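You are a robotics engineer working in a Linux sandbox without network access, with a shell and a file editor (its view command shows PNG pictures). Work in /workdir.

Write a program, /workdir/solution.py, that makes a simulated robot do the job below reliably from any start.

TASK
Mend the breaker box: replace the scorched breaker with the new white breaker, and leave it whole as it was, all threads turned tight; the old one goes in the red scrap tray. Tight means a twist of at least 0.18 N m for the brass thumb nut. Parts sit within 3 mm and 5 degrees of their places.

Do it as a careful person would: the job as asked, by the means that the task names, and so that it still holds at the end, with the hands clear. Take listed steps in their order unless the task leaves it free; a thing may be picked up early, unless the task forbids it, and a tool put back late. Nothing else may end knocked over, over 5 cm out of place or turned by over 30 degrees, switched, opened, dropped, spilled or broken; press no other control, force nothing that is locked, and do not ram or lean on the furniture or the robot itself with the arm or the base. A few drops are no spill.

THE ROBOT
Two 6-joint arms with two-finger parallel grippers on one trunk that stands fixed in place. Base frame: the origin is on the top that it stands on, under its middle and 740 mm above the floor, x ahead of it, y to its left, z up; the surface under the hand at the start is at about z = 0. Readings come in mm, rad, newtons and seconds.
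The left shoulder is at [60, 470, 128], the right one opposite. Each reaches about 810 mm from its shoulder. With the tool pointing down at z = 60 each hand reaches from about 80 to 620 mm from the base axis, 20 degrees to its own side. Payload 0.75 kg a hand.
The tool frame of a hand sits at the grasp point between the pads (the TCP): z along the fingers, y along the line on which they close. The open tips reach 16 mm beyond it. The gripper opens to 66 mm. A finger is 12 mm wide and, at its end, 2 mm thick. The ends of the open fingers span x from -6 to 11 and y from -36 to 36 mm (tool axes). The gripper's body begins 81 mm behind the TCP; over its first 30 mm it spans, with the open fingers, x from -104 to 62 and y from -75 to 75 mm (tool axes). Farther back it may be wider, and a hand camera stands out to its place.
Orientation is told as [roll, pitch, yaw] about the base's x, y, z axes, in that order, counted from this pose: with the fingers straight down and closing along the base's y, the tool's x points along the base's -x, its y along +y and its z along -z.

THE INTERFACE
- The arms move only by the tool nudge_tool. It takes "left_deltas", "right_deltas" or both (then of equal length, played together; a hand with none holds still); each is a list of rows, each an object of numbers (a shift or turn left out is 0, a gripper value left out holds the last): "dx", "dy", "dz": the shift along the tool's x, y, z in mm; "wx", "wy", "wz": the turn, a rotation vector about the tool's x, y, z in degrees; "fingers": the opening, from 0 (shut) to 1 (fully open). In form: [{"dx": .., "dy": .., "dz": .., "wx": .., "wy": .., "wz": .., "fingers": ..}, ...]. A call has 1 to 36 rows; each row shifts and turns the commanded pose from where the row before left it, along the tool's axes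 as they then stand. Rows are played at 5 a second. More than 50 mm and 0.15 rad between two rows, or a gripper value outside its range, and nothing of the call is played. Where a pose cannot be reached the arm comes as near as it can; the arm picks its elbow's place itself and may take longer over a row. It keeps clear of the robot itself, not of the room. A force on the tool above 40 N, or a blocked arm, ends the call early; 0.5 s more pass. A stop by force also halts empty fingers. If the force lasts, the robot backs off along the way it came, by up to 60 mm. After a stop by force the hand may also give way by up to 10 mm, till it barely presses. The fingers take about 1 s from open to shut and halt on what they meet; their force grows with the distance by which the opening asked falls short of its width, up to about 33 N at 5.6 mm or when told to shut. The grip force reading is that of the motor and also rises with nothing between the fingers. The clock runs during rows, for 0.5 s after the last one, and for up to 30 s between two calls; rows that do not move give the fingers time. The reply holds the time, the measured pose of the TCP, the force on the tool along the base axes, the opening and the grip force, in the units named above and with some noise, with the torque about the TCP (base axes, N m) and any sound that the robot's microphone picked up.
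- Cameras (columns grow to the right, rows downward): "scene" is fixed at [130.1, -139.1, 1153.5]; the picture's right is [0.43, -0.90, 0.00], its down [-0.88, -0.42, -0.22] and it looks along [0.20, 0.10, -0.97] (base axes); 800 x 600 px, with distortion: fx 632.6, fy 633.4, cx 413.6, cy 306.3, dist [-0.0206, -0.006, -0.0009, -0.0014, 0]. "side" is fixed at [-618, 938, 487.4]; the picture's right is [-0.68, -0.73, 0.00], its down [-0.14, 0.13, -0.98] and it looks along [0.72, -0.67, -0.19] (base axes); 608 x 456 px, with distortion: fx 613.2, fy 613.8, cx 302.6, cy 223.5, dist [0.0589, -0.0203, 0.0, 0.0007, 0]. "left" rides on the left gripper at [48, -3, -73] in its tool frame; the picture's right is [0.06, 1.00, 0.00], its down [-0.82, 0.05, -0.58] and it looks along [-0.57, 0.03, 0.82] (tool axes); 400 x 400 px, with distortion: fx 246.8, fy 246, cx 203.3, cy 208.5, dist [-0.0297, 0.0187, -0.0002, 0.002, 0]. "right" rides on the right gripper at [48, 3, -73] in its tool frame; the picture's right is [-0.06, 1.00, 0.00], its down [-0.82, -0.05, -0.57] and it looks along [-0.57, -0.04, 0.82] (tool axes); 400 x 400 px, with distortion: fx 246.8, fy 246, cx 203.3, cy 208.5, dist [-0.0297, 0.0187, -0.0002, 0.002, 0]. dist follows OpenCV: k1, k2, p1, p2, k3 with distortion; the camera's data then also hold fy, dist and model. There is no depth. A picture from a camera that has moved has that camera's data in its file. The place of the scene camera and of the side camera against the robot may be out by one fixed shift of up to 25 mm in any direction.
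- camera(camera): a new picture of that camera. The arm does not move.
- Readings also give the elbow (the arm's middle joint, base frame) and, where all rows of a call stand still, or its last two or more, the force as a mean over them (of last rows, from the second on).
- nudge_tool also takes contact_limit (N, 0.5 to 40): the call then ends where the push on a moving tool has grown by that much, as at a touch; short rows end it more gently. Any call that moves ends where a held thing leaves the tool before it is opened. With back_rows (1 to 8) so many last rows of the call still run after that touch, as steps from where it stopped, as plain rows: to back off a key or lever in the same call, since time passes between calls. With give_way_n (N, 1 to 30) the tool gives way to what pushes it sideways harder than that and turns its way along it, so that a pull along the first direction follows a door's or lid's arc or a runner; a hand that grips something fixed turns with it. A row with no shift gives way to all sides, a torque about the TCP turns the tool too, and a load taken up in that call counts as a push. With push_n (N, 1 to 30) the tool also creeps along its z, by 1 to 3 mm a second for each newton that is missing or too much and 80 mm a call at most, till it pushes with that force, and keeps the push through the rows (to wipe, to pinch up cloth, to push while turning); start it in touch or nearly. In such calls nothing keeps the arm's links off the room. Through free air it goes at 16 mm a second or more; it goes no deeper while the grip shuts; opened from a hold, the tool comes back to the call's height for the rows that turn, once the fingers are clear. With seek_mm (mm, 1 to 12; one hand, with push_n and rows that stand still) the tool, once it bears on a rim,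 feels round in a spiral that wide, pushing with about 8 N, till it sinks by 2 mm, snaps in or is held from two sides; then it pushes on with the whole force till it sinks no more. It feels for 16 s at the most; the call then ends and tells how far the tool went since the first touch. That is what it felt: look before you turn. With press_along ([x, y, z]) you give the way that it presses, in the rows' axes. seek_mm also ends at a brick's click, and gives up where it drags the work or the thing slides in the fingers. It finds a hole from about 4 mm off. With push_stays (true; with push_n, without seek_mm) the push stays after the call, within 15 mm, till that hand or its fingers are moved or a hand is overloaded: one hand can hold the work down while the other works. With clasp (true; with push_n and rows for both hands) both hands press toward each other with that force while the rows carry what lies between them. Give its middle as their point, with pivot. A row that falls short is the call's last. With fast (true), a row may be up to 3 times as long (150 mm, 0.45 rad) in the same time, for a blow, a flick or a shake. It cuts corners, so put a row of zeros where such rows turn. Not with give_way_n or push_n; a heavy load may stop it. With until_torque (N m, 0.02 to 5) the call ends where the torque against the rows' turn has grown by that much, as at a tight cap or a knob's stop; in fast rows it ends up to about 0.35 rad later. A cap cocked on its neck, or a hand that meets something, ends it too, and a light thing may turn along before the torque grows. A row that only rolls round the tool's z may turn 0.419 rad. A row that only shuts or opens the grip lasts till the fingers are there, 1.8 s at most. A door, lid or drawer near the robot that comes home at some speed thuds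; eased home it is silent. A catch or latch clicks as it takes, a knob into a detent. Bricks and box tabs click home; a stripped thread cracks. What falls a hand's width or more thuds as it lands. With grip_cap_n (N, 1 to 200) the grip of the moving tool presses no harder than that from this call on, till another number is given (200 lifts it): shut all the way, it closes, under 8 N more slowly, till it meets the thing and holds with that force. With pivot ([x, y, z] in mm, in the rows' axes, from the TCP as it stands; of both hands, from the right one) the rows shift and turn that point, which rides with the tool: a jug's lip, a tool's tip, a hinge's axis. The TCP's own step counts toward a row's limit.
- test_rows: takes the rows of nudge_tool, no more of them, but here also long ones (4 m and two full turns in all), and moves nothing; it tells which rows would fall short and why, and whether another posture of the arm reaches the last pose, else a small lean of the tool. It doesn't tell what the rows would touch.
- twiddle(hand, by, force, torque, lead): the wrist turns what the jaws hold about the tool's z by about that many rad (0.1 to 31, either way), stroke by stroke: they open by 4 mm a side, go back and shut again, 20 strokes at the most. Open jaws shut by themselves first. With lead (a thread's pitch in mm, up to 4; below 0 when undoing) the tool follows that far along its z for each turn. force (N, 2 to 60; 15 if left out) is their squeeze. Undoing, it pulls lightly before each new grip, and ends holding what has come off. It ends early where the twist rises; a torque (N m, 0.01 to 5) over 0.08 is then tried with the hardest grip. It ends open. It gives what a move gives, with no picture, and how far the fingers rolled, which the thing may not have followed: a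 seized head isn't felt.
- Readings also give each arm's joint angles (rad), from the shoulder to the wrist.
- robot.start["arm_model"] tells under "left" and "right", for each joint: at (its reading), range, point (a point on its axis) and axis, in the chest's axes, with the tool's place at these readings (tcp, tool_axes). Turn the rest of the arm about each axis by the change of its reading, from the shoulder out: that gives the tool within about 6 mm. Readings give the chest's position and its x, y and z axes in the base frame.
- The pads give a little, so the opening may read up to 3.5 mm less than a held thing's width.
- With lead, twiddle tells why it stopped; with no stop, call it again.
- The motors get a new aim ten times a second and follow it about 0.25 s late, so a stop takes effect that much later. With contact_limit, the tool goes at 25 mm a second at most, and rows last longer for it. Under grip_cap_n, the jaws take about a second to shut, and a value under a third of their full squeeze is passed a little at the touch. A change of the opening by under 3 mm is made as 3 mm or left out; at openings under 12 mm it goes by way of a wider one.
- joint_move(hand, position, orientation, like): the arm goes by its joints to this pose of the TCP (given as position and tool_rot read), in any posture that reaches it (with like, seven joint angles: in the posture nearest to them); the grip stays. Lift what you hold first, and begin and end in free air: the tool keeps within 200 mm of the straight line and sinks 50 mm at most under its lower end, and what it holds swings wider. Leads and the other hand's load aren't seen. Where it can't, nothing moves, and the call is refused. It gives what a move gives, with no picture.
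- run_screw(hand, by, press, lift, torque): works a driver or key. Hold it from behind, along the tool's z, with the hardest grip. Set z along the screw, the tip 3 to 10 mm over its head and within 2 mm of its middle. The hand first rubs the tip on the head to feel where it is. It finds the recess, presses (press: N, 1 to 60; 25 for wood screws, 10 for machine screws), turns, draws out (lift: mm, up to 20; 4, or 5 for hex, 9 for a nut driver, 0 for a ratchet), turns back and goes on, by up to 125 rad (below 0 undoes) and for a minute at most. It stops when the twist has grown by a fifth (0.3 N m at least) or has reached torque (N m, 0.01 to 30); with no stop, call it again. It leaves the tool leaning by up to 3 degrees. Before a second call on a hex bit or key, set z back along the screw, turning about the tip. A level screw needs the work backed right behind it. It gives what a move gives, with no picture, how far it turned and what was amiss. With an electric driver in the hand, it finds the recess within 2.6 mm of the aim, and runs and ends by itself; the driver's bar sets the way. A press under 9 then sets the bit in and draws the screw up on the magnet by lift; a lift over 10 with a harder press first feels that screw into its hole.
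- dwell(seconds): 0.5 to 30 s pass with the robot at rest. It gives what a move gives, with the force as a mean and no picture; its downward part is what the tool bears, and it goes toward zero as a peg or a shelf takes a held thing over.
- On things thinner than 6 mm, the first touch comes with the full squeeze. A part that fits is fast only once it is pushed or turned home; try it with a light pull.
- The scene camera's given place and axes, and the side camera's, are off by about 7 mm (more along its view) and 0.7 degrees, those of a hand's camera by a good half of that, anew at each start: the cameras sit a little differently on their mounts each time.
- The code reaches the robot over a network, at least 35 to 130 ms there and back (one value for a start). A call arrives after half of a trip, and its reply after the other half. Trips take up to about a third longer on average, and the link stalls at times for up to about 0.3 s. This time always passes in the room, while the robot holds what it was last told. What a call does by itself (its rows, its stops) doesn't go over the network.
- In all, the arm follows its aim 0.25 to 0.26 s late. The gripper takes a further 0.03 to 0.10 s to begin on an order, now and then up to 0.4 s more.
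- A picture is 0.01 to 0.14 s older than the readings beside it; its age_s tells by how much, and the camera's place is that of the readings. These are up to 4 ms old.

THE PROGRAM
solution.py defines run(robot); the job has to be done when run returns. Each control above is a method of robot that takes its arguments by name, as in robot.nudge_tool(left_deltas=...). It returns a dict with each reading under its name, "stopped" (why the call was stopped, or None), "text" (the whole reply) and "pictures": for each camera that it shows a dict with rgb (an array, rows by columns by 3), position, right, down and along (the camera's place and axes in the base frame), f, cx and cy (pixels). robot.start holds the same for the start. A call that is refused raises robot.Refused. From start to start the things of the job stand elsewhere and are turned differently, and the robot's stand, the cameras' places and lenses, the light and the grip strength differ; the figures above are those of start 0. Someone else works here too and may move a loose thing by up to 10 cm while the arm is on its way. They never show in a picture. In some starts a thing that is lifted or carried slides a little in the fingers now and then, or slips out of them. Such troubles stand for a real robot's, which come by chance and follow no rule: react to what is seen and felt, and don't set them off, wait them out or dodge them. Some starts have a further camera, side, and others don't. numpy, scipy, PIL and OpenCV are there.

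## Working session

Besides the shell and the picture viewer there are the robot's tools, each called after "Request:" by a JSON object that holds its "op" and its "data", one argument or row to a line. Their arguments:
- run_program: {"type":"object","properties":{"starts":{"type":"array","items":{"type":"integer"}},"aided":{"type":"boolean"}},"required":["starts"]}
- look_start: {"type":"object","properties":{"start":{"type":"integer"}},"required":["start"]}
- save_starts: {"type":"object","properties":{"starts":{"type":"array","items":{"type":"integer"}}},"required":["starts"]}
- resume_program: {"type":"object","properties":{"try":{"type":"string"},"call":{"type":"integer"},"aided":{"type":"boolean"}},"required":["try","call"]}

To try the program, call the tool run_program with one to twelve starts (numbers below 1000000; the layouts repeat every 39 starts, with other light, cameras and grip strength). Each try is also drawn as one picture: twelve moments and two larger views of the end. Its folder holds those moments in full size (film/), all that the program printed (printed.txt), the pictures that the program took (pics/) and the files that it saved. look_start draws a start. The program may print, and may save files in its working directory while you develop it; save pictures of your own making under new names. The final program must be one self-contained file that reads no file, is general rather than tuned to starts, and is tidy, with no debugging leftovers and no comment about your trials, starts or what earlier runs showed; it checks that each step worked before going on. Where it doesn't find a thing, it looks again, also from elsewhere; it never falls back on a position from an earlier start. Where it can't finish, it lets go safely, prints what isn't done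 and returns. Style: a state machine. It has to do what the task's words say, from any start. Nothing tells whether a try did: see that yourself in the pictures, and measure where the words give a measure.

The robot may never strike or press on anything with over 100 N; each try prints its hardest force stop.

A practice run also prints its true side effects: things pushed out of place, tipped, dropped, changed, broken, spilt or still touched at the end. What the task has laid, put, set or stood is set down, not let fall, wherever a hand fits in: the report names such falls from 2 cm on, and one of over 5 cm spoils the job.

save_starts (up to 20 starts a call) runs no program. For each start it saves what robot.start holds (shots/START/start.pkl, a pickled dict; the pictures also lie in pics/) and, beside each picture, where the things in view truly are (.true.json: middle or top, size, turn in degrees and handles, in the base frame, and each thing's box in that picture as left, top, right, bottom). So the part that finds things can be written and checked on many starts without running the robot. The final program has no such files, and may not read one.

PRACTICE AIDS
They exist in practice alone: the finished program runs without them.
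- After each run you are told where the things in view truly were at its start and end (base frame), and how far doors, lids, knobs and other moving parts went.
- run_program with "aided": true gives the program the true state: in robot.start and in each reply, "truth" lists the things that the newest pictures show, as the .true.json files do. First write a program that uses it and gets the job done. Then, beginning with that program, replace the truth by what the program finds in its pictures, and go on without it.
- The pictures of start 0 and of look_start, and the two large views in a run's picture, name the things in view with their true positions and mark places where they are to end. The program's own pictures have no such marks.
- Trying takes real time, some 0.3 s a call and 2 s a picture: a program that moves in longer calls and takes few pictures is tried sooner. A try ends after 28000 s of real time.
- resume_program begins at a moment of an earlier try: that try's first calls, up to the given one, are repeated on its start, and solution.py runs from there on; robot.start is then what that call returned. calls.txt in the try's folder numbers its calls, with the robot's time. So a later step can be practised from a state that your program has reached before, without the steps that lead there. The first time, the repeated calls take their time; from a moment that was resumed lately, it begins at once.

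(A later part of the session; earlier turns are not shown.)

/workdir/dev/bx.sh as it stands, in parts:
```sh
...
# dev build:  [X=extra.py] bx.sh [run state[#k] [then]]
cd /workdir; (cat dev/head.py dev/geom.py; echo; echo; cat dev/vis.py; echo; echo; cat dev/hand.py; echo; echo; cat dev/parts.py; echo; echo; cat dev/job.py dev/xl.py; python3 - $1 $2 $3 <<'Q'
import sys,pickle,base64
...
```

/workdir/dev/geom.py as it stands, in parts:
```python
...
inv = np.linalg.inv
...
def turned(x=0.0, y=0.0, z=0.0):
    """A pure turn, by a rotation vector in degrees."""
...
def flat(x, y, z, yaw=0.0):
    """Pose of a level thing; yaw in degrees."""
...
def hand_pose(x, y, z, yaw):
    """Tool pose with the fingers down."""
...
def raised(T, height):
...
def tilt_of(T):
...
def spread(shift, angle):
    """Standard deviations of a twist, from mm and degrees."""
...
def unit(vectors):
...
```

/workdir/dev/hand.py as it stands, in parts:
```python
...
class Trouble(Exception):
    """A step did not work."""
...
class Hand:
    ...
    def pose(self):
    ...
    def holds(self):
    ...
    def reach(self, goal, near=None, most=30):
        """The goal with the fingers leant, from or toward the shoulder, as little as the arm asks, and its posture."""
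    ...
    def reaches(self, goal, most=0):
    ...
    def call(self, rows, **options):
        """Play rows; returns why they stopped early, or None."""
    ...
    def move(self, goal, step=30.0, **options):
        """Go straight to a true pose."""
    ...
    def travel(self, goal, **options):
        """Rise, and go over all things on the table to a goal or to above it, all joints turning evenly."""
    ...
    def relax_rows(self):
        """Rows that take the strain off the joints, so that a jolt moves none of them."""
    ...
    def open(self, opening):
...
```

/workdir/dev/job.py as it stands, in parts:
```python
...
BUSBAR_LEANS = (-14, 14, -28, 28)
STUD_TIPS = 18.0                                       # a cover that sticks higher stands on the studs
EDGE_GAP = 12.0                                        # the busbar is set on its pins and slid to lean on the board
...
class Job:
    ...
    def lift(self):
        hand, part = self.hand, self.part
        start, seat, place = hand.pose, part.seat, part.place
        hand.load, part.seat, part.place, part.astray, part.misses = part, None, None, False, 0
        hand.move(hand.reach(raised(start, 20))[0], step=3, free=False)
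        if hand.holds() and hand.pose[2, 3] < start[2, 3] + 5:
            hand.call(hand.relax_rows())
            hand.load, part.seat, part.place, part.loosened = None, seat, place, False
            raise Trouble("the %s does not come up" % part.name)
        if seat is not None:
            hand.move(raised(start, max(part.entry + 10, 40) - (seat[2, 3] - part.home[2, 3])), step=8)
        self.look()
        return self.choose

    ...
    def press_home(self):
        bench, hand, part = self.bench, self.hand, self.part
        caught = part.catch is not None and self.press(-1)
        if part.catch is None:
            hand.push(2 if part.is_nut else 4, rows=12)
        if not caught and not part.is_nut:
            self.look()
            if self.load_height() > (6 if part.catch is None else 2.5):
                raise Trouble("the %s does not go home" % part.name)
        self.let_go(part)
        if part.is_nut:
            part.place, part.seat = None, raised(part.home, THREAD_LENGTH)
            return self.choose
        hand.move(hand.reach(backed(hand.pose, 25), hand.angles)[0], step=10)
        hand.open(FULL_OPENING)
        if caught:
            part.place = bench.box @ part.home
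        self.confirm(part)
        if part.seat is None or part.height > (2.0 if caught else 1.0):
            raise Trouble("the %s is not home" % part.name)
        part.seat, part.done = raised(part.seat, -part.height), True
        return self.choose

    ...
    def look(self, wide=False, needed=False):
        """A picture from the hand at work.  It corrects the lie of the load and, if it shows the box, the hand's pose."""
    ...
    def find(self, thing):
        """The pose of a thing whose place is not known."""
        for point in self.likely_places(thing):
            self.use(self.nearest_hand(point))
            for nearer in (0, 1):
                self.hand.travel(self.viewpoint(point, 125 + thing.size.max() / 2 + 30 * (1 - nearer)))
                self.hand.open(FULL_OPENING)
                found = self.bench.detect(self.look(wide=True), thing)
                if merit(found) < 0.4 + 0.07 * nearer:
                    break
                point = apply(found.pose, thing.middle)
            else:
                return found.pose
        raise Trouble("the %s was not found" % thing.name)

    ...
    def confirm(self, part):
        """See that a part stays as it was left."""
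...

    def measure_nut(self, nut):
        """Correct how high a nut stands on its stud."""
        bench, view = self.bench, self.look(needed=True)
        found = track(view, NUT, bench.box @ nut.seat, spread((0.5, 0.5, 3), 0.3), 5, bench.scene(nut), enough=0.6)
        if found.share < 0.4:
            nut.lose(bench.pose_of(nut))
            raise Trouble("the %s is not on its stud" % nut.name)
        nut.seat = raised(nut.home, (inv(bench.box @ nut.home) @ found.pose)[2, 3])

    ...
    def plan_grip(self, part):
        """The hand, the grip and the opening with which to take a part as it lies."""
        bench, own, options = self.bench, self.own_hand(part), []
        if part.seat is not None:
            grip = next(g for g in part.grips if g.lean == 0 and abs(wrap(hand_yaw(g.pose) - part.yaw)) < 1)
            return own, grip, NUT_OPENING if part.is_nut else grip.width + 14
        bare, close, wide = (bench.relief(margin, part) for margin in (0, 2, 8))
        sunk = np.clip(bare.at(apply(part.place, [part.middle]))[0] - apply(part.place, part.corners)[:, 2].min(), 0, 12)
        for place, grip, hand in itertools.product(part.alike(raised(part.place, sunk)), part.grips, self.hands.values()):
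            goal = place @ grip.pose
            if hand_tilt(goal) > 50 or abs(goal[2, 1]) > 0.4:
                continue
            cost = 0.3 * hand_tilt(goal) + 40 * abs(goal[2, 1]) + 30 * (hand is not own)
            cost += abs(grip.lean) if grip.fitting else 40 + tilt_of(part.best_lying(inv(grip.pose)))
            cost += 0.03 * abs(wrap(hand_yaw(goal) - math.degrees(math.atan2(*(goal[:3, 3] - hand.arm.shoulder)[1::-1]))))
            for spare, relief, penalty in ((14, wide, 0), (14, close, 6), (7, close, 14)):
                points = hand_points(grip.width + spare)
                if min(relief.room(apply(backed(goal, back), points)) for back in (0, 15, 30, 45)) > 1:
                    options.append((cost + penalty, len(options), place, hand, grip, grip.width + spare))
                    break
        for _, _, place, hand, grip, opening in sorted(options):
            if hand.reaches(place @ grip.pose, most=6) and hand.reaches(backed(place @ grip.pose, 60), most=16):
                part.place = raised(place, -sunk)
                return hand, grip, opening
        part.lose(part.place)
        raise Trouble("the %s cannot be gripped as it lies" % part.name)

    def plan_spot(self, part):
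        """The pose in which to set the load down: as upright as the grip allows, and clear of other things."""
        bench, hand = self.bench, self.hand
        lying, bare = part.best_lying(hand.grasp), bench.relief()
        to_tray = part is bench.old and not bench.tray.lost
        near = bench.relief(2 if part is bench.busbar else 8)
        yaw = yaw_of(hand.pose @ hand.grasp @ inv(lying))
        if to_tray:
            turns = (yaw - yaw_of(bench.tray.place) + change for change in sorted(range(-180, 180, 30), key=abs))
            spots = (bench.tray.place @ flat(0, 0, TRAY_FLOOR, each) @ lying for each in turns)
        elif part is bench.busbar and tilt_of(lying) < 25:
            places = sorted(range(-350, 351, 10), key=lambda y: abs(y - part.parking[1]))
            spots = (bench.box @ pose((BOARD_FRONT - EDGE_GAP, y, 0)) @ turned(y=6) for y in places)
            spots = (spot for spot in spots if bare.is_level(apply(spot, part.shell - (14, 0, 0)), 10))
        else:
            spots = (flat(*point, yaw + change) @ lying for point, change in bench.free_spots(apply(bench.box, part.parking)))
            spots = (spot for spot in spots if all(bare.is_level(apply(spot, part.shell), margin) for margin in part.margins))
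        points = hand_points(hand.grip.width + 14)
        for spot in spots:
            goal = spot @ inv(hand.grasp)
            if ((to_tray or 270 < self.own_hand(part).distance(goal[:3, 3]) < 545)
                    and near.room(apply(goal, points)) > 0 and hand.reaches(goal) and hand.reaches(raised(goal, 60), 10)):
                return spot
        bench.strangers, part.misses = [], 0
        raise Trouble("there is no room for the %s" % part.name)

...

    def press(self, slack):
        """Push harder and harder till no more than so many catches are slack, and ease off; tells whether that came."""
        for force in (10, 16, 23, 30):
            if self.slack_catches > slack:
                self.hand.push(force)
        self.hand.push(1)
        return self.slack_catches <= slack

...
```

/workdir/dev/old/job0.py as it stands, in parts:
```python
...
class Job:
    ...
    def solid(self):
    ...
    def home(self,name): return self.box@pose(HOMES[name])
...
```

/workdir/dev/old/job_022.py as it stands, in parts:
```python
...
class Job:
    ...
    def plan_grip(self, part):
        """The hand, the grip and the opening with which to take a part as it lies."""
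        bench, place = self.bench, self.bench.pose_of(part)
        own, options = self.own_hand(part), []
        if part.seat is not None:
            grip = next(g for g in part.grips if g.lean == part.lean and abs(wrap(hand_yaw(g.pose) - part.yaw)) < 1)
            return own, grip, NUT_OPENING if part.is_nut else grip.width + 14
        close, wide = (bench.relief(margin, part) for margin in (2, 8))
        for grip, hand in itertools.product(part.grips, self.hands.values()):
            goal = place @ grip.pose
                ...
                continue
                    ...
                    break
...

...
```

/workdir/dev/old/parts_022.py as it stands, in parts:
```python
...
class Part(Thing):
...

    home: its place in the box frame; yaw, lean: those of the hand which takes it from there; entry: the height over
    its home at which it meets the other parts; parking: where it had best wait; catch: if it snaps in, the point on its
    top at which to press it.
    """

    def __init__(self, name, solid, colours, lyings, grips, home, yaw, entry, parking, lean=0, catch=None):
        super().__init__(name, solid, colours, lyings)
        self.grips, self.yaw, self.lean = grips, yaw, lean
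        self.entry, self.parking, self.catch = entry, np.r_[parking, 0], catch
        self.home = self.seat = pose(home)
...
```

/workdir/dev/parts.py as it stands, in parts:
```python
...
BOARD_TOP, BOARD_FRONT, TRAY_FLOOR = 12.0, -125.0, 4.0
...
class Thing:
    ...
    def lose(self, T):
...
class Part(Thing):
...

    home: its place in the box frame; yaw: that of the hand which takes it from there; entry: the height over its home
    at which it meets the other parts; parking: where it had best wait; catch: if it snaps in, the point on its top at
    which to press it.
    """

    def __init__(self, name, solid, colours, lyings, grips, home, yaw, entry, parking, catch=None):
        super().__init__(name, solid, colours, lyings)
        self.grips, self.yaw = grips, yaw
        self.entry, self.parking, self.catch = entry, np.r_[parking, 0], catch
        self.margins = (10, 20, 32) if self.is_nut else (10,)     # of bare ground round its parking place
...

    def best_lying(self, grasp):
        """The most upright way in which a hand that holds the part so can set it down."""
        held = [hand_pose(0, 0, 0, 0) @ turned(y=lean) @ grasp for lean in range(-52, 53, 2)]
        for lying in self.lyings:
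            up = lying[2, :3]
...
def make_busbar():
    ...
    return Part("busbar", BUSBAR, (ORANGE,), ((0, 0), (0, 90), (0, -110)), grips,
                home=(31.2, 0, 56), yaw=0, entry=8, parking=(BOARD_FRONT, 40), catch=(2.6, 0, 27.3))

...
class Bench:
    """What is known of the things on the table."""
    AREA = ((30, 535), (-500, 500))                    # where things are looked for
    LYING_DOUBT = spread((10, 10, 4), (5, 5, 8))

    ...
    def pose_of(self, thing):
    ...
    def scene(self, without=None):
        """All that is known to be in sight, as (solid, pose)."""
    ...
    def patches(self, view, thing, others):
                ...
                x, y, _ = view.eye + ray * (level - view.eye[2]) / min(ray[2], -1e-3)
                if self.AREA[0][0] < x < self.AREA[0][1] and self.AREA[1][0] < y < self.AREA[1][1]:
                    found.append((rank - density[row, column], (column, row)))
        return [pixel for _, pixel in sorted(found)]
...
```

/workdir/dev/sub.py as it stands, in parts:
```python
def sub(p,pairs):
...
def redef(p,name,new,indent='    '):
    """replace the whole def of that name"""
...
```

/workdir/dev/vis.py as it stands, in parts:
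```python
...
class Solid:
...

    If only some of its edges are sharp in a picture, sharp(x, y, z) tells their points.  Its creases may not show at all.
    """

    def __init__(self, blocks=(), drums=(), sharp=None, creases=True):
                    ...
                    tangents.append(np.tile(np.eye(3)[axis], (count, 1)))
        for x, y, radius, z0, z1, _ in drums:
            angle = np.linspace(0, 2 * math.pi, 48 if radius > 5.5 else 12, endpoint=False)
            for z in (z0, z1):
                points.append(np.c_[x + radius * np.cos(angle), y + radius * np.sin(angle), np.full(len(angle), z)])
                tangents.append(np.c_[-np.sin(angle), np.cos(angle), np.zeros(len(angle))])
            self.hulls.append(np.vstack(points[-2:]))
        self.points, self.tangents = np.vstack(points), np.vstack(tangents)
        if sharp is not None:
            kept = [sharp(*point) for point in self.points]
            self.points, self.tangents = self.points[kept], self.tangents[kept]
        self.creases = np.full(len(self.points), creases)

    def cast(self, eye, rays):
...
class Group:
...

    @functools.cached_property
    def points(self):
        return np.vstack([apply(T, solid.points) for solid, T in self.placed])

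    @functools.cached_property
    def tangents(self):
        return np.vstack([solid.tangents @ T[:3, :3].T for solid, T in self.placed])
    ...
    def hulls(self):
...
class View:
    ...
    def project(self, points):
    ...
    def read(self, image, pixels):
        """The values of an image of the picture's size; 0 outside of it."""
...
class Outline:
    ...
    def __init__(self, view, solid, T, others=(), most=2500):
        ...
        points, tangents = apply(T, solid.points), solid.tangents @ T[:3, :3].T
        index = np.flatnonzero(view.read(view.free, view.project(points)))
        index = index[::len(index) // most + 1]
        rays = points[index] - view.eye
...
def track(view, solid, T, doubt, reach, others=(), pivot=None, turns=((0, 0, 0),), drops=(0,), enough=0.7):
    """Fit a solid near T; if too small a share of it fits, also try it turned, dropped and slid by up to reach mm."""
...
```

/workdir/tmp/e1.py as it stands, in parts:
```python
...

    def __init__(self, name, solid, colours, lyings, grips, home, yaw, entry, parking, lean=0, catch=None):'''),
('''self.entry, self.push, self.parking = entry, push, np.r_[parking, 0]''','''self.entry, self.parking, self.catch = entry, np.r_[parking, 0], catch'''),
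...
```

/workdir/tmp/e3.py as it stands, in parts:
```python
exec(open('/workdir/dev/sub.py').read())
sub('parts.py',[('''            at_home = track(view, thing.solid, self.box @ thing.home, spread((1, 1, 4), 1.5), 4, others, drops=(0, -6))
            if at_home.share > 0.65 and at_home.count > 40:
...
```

View /workdir/tmp/a.png

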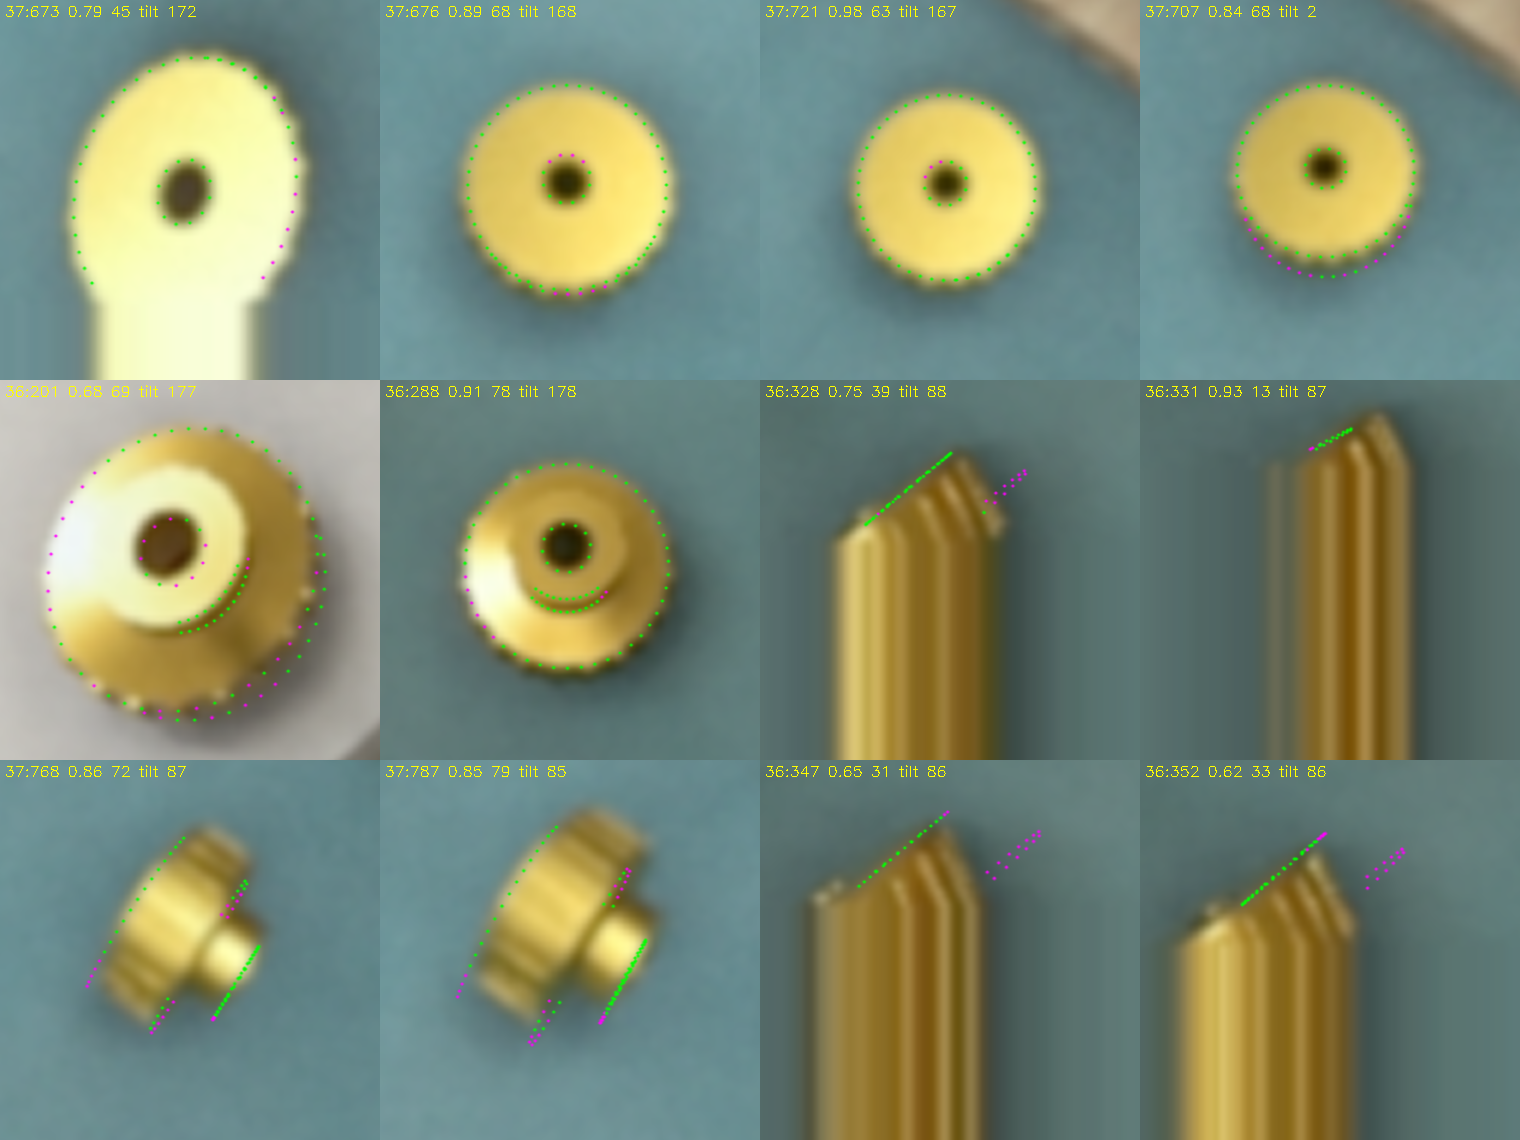

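```bash
cd /workdir; python3 - <<'E'
exec(open('dev/sub.py').read())
sub('vis.py',[
("""    If only some of its edges are sharp in a picture, sharp(x, y, z) tells their points.  Its creases may not show at all.
""","""    If only some of its edges are sharp in a picture, sharp(x, y, z) tells their points.  Its creases may not show at all.
    The points on the wall of a wide drum have a bulge, their normal: they are edges only where the view grazes them.
"""),
("""        for x, y, radius, z0, z1, _ in drums:
            angle = np.linspace(0, 2 * math.pi, 48 if radius > 5.5 else 12, endpoint=False)
            for z in (z0, z1):
                points.append(np.c_[x + radius * np.cos(angle), y + radius * np.sin(angle), np.full(len(angle), z)])
                tangents.append(np.c_[-np.sin(angle), np.cos(angle), np.zeros(len(angle))])
            self.hulls.append(np.vstack(points[-2:]))
        self.points, self.tangents = np.vstack(points), np.vstack(tangents)
        if sharp is not None:
            kept = [sharp(*point) for point in self.points]
            self.points, self.tangents = self.points[kept], self.tangents[kept]
        self.creases = np.full(len(self.points), creases)
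""","""        bulges = [np.zeros_like(edge) for edge in points]
        for x, y, radius, z0, z1, _ in drums:
            angle = np.linspace(0, 2 * math.pi, 48 if radius > 5.5 else 24 if radius > 2.7 else 12, endpoint=False)
            ring = np.c_[np.cos(angle), np.sin(angle), np.zeros(len(angle))]
            for z in (z0, z1, *np.linspace(z0, z1, 7)[1:-1])[:7 if radius > 5.5 else 2]:
                points.append((x, y, z) + radius * ring)
                tangents.append(np.cross((0, 0, 1), ring) if z in (z0, z1) else np.tile((0, 0, 1), (len(ring), 1)))
                bulges.append(ring * (z not in (z0, z1)))
            self.hulls.append(np.vstack([(x, y, z) + radius * ring for z in (z0, z1)]))
        kept = [sharp is None or sharp(*point) for point in np.vstack(points)]
        self.points, self.tangents, self.bulges = (np.vstack(each)[kept] for each in (points, tangents, bulges))
        self.creases = np.full(len(self.points), creases)
"""),
("""    @functools.cached_property
    def creases(self):""","""    @functools.cached_property
    def bulges(self):
        return np.vstack([solid.bulges @ T[:3, :3].T for solid, T in self.placed])

    @functools.cached_property
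    def creases(self):"""),
("""        index = np.flatnonzero(view.read(view.free, view.project(points)))
""","""        grazed = np.abs((solid.bulges @ T[:3, :3].T * unit(points - view.eye)).sum(1)) < 0.12
        index = np.flatnonzero(view.read(view.free, view.project(points)) & grazed)
"""),
])
sub('parts.py',[
("""    def best_lying(self, grasp):
        \"\"\"The most upright way in which a hand that holds the part so can set it down.\"\"\"
        held = [hand_pose(0, 0, 0, 0) @ turned(y=lean) @ grasp for lean in range(-52, 53, 2)]
""","""    def best_lying(self, grasp, most_lean=52):
        \"\"\"The most upright way in which a hand that holds the part so can set it down.\"\"\"
        held = [hand_pose(0, 0, 0, 0) @ turned(y=lean) @ grasp for lean in range(-most_lean, most_lean + 1, 2)]
"""),
("parking=(BOARD_FRONT, 40), catch","parking=(BOARD_FRONT, 40), lean=-4, catch"),
("""    home: its place in the box frame; yaw: that of the hand which takes it from there; entry: the height over its home
    at which it meets the other parts; parking: where it had best wait; catch: if it snaps in, the point on its top at
    which to press it.
""","""    home: its place in the box frame; yaw, lean: those of the hand which takes it from there; entry: the height over
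    its home at which it meets the other parts; parking: where it had best wait; catch: if it snaps in, the point on its
    top at which to press it.
"""),
("entry, parking, catch=None):","entry, parking, lean=0, catch=None):"),
("        self.grips, self.yaw = grips, yaw\n","        self.grips, self.yaw, self.lean = grips, yaw, lean\n"),
("""                if self.AREA[0][0] < x < self.AREA[0][1] and self.AREA[1][0] < y < self.AREA[1][1]:
""","""                if 30 < x < 535 and abs(y) < 500 and math.hypot(x, y) > 80:
"""),
("""    AREA = ((30, 535), (-500, 500))                    # where things are looked for
""",""),
])
sub('job.py',[
("g.lean == 0 and","g.lean == part.lean and"),
("40 + tilt_of(part.best_lying(inv(grip.pose)))","40 + tilt_of(part.best_lying(inv(grip.pose), 46))"),
("""            spots = (bench.box @ pose((BOARD_FRONT - EDGE_GAP, y, 0)) @ turned(y=6) for y in places)
""","""            spots = (bench.box @ pose((BOARD_FRONT - EDGE_GAP, y, 0)) @ turned(y=tilt) for tilt in (6, 3, 1) for y in places)
"""),
("""                self.hand.travel(self.viewpoint(point, 125 + thing.size.max() / 2 + 30 * (1 - nearer)))
""","""                height = 125 + thing.size.max() / 2 + 30 * (1 - nearer)
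                self.hand.travel(self.viewpoint(point, height, 85 if nearer and thing.is_nut else 15))
"""),
("""        hand.move(hand.reach(raised(start, 20))[0], step=3, free=False)
        if hand.holds() and hand.pose[2, 3] < start[2, 3] + 5:
            hand.call(hand.relax_rows())
            hand.load, part.seat, part.place, part.loosened = None, seat, place, False
""","""        if not self.pull(20):
            hand.load, part.seat, part.place, part.loosened = None, seat, place, False
"""),
('''    def press(self, slack):''','''    def pull(self, height):
        """Lift the load, more briskly if a catch holds it; tells whether it came, and goes back if not."""
        hand, start = self.hand, self.hand.pose
        for step in (3,) if hand.load.catch is None else (3, 12, 24):
            hand.move(hand.reach(raised(start, height), hand.angles)[0], step=step, free=False)
            rise = hand.pose[2, 3] - start[2, 3]
            if not hand.holds() or rise > (height - 6 if -hand.force[2] > STUCK else 5):
                return True
            hand.move(start, step=3, free=False)
        hand.call(hand.relax_rows())
        return False

    def press(self, slack):'''),
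("STUD_TIPS = 18.0 ","STUCK = 11.5                                           # N at the hand; this much begins to lift the whole box\nSTUD_TIPS = 18.0 "),
("""        if caught:
            part.place = bench.box @ part.home
        self.confirm(part)
        if part.seat is None or part.height > (2.0 if caught else 1.0):
""","""        if part.catch is None:
            self.confirm(part)
        else:
            part.place, part.seat = None, part.home
            self.measure(part)
        if part.seat is None or part.height > (1.0 if part.catch is None else 2.5):
"""),
])
redef('job.py','viewpoint','''
    def viewpoint(self, point, height, ahead=15):
        """A pose from which the hand at work sees a point of the table, at least so far ahead of its fingers."""
        heading = math.degrees(math.atan2(*(point - self.hand.arm.shoulder)[1::-1]))
        poses = [flat(*point[:2], 0, heading + yaw) @ hand_pose(-back, 0, height, 0)
                 for back in (ahead, 85, 140) for yaw in sorted(range(-150, 151, 30), key=abs)]
        return next((T for T in poses if math.hypot(*T[:2, 3]) > 200 and self.hand.reaches(T)), poses[0])
''')
redef('job.py','measure_nut','''
    def measure(self, part):
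        """Correct how high a part sits over its home."""
        bench, view = self.bench, self.look(needed=True)
        found = track(view, part.solid, bench.pose_of(part), spread((0.5, 0.5, 3), 0.3), 5, bench.scene(part), enough=0.6)
        if found.share < 0.4:
            part.lose(bench.pose_of(part))
            raise Trouble("the %s is not in its place" % part.name)
        part.seat = raised(part.home, (inv(bench.box @ part.home) @ found.pose)[2, 3])
''')
s=open('dev/job.py').read().replace('measure_nut','measure'); open('dev/job.py','w').write(s)
E
sed -n '/def recover/,/def give_up/p;/def press_home/,/def fasten/p' dev/job.py; python3 tmp/n3.py 37:673 37:676 37:721 37:707 36:201 36:288 36:328 36:331 37:768 37:787 022_start17:797 022_start22:876
```

```text
    def press_home(self):
        bench, hand, part = self.bench, self.hand, self.part
        caught = part.catch is not None and self.press(-1)
        if part.catch is None:
            hand.push(2 if part.is_nut else 4, rows=12)
        if not caught and not part.is_nut:
            self.look()
            if self.load_height() > (6 if part.catch is None else 2.5):
                raise Trouble("the %s does not go home" % part.name)
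        self.let_go(part)
        if part.is_nut:
            part.place, part.seat = None, raised(part.home, THREAD_LENGTH)
            return self.choose
        hand.move(hand.reach(backed(hand.pose, 25), hand.angles)[0], step=10)
        hand.open(FULL_OPENING)
        if part.catch is None:
            self.confirm(part)
        else:
            part.place, part.seat = None, part.home
            self.measure(part)
        if part.seat is None or part.height > (1.0 if part.catch is None else 2.5):
            raise Trouble("the %s is not home" % part.name)
        part.seat, part.done = raised(part.seat, -part.height), True
        return self.choose

    def fasten(self):
    def recover(self):
        """Let go of what is fast, note what was lost, and draw back."""
        hand = self.hand
        hand.call(hand.relax_rows() + [STILL] * 3)
        hand.jolted = hand.knocked = True
        if hand.load is not None and not hand.holds():
            hand.load.lose(hand.pose @ hand.grasp)
            hand.load = None
        if hand.load is None:
            hand.open(hand.width + 10)
        if hand.pose[2, 3] < CRUISE + 20:
            way_out = backed(hand.pose, 30) if hand.load is None else raised(hand.pose, 30)
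            hand.move(hand.reach(way_out, hand.angles)[0], step=6, free=False)
        return self.choose

    def give_up(self):
```

View /workdir/tmp/a.png

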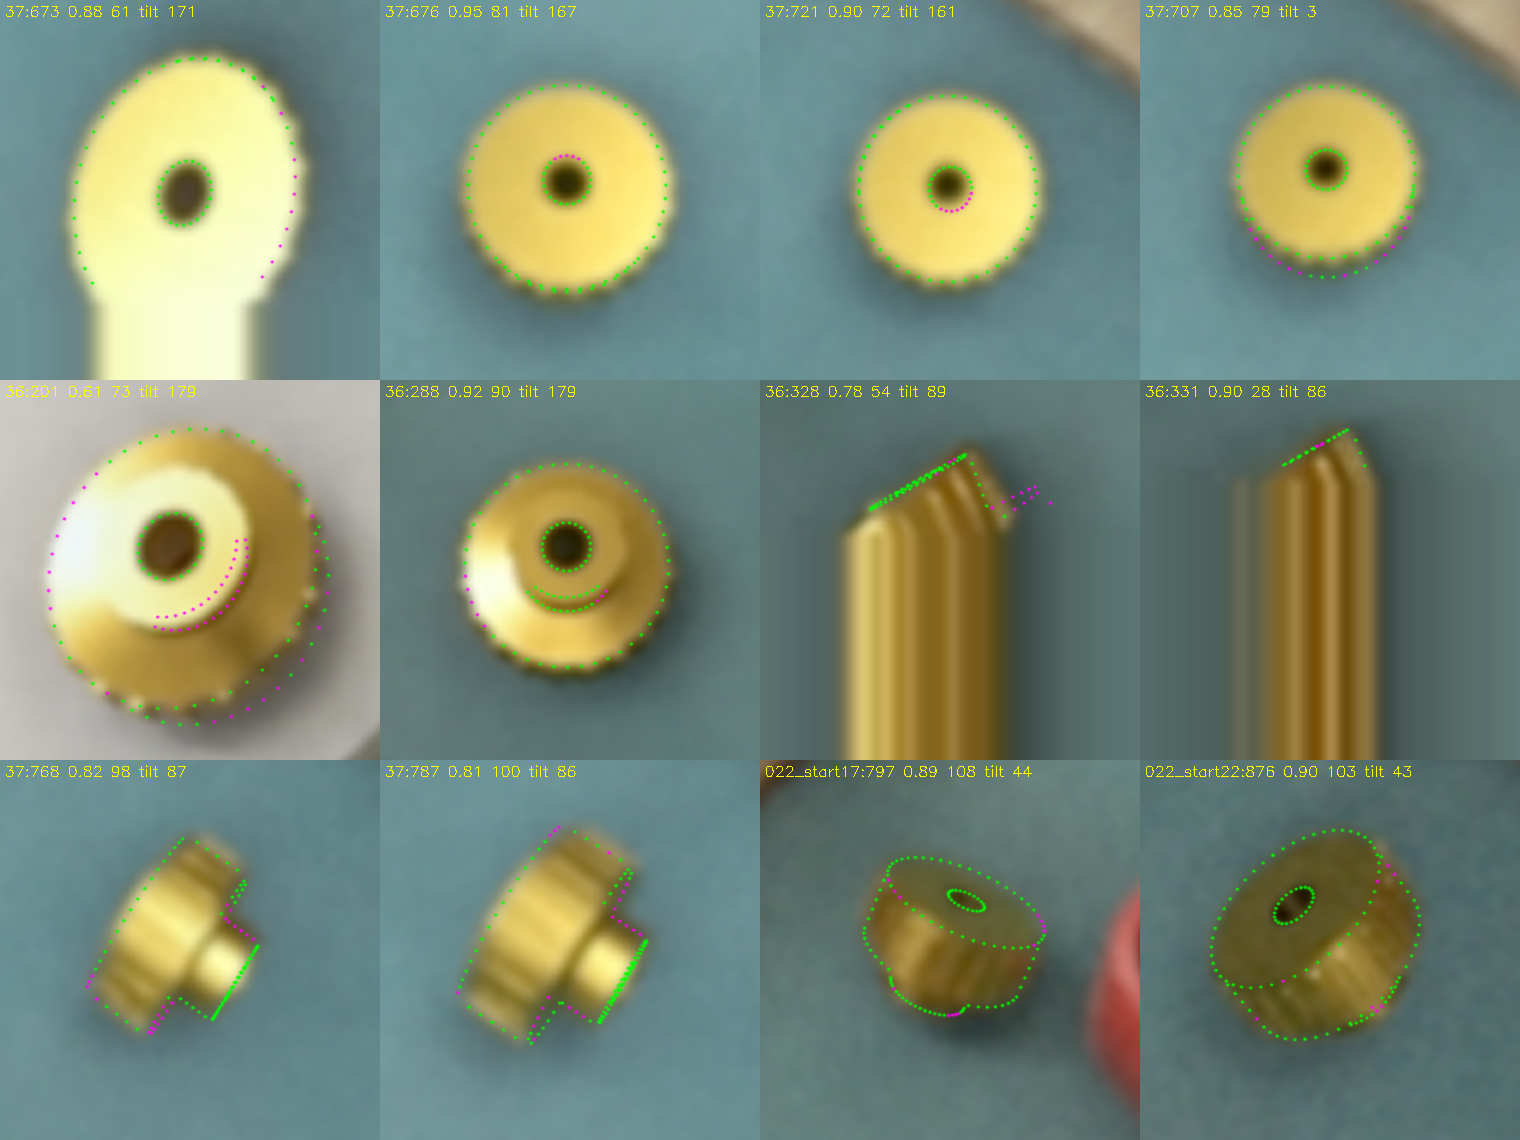

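```bash
cd /workdir; wc -l dev/*.py; cat dev/head.py dev/geom.py
```

```text
    59 dev/dv.py
   103 dev/geom.py
   380 dev/hand.py
    16 dev/head.py
   672 dev/job.py
    10 dev/lg.py
    13 dev/mont.py
   320 dev/parts.py
    13 dev/sub.py
   372 dev/vis.py
   111 dev/xl.py
  2069 total
"""Replace the scorched breaker in the breaker box.

The thumb nuts, the cover and the busbar come off and are parked, the scorched breaker goes into the scrap tray, and
the box is built up again round the new breaker.  The arms are soft, so every close move is corrected by the hand's
camera, which fits edge models of the parts to its pictures.  The state machine is the class Job at the end.
"""
import collections
import functools
import itertools
import math

import cv2
import numpy as np
from scipy.optimize import least_squares
from scipy.spatial.transform import Rotation

# --------------------------------------------------------------------------
# Poses are 4 x 4 matrices in mm.  A twist is [shift, rotation vector].
# --------------------------------------------------------------------------
TOOL_DOWN = np.diag([-1.0, 1.0, -1.0])
inv = np.linalg.inv


def pose(place=(0, 0, 0), axes=None):
    T = np.eye(4)
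    T[:3, 3] = place
    if axes is not None:
        T[:3, :3] = axes
    return T


def turn(vector):
    return Rotation.from_rotvec(vector).as_matrix()


def turn_vector(axes):
    return Rotation.from_matrix(axes).as_rotvec()


def turned(x=0.0, y=0.0, z=0.0):
    """A pure turn, by a rotation vector in degrees."""
    return pose(axes=turn(np.radians((x, y, z))))


def flat(x, y, z, yaw=0.0):
    """Pose of a level thing; yaw in degrees."""
    return pose((x, y, z)) @ turned(z=yaw)


def hand_pose(x, y, z, yaw):
    """Tool pose with the fingers down."""
    return flat(x, y, z, yaw) @ pose(axes=TOOL_DOWN)


def apply(T, points):
    return np.asarray(points, float) @ T[:3, :3].T + T[:3, 3]


def from_twist(v):
    return pose(v[:3], turn(v[3:]))


def to_twist(T):
    return np.r_[T[:3, 3], turn_vector(T[:3, :3])]


def raised(T, height):
    return pose((0, 0, height)) @ T


def backed(T, distance):
    """A tool pose drawn back along its fingers."""
    return T @ pose((0, 0, -distance))


def swung(T, point, vector):
    """T turned about a point by a rotation vector, both in the frame that T is given in."""
    return pose(point, turn(vector)) @ pose(-np.asarray(point, float)) @ T


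def yaw_of(T):
    return math.degrees(math.atan2(T[1, 0] - T[0, 1], T[0, 0] + T[1, 1]))


def hand_yaw(T):
    return yaw_of(T @ pose(axes=TOOL_DOWN))


def tilt_of(T):
    return math.degrees(math.acos(np.clip(T[2, 2], -1, 1)))


def hand_tilt(T):
    return 180 - tilt_of(T)


def apart(one, other):
    """Distance and angle in degrees between two poses."""
    twist = to_twist(inv(one) @ other)
    return np.linalg.norm(twist[:3]), math.degrees(np.linalg.norm(twist[3:]))


def wrap(degrees):
    return (degrees + 180) % 360 - 180


def spread(shift, angle):
    """Standard deviations of a twist, from mm and degrees."""
    return np.r_[np.broadcast_to(shift, 3), np.radians(np.broadcast_to(angle, 3))]


def unit(vectors):
    return vectors / np.maximum(np.linalg.norm(vectors, axis=-1, keepdims=True), 1e-9)


def lattice(*ranges):
    return np.array(list(itertools.product(*ranges)), float)
```

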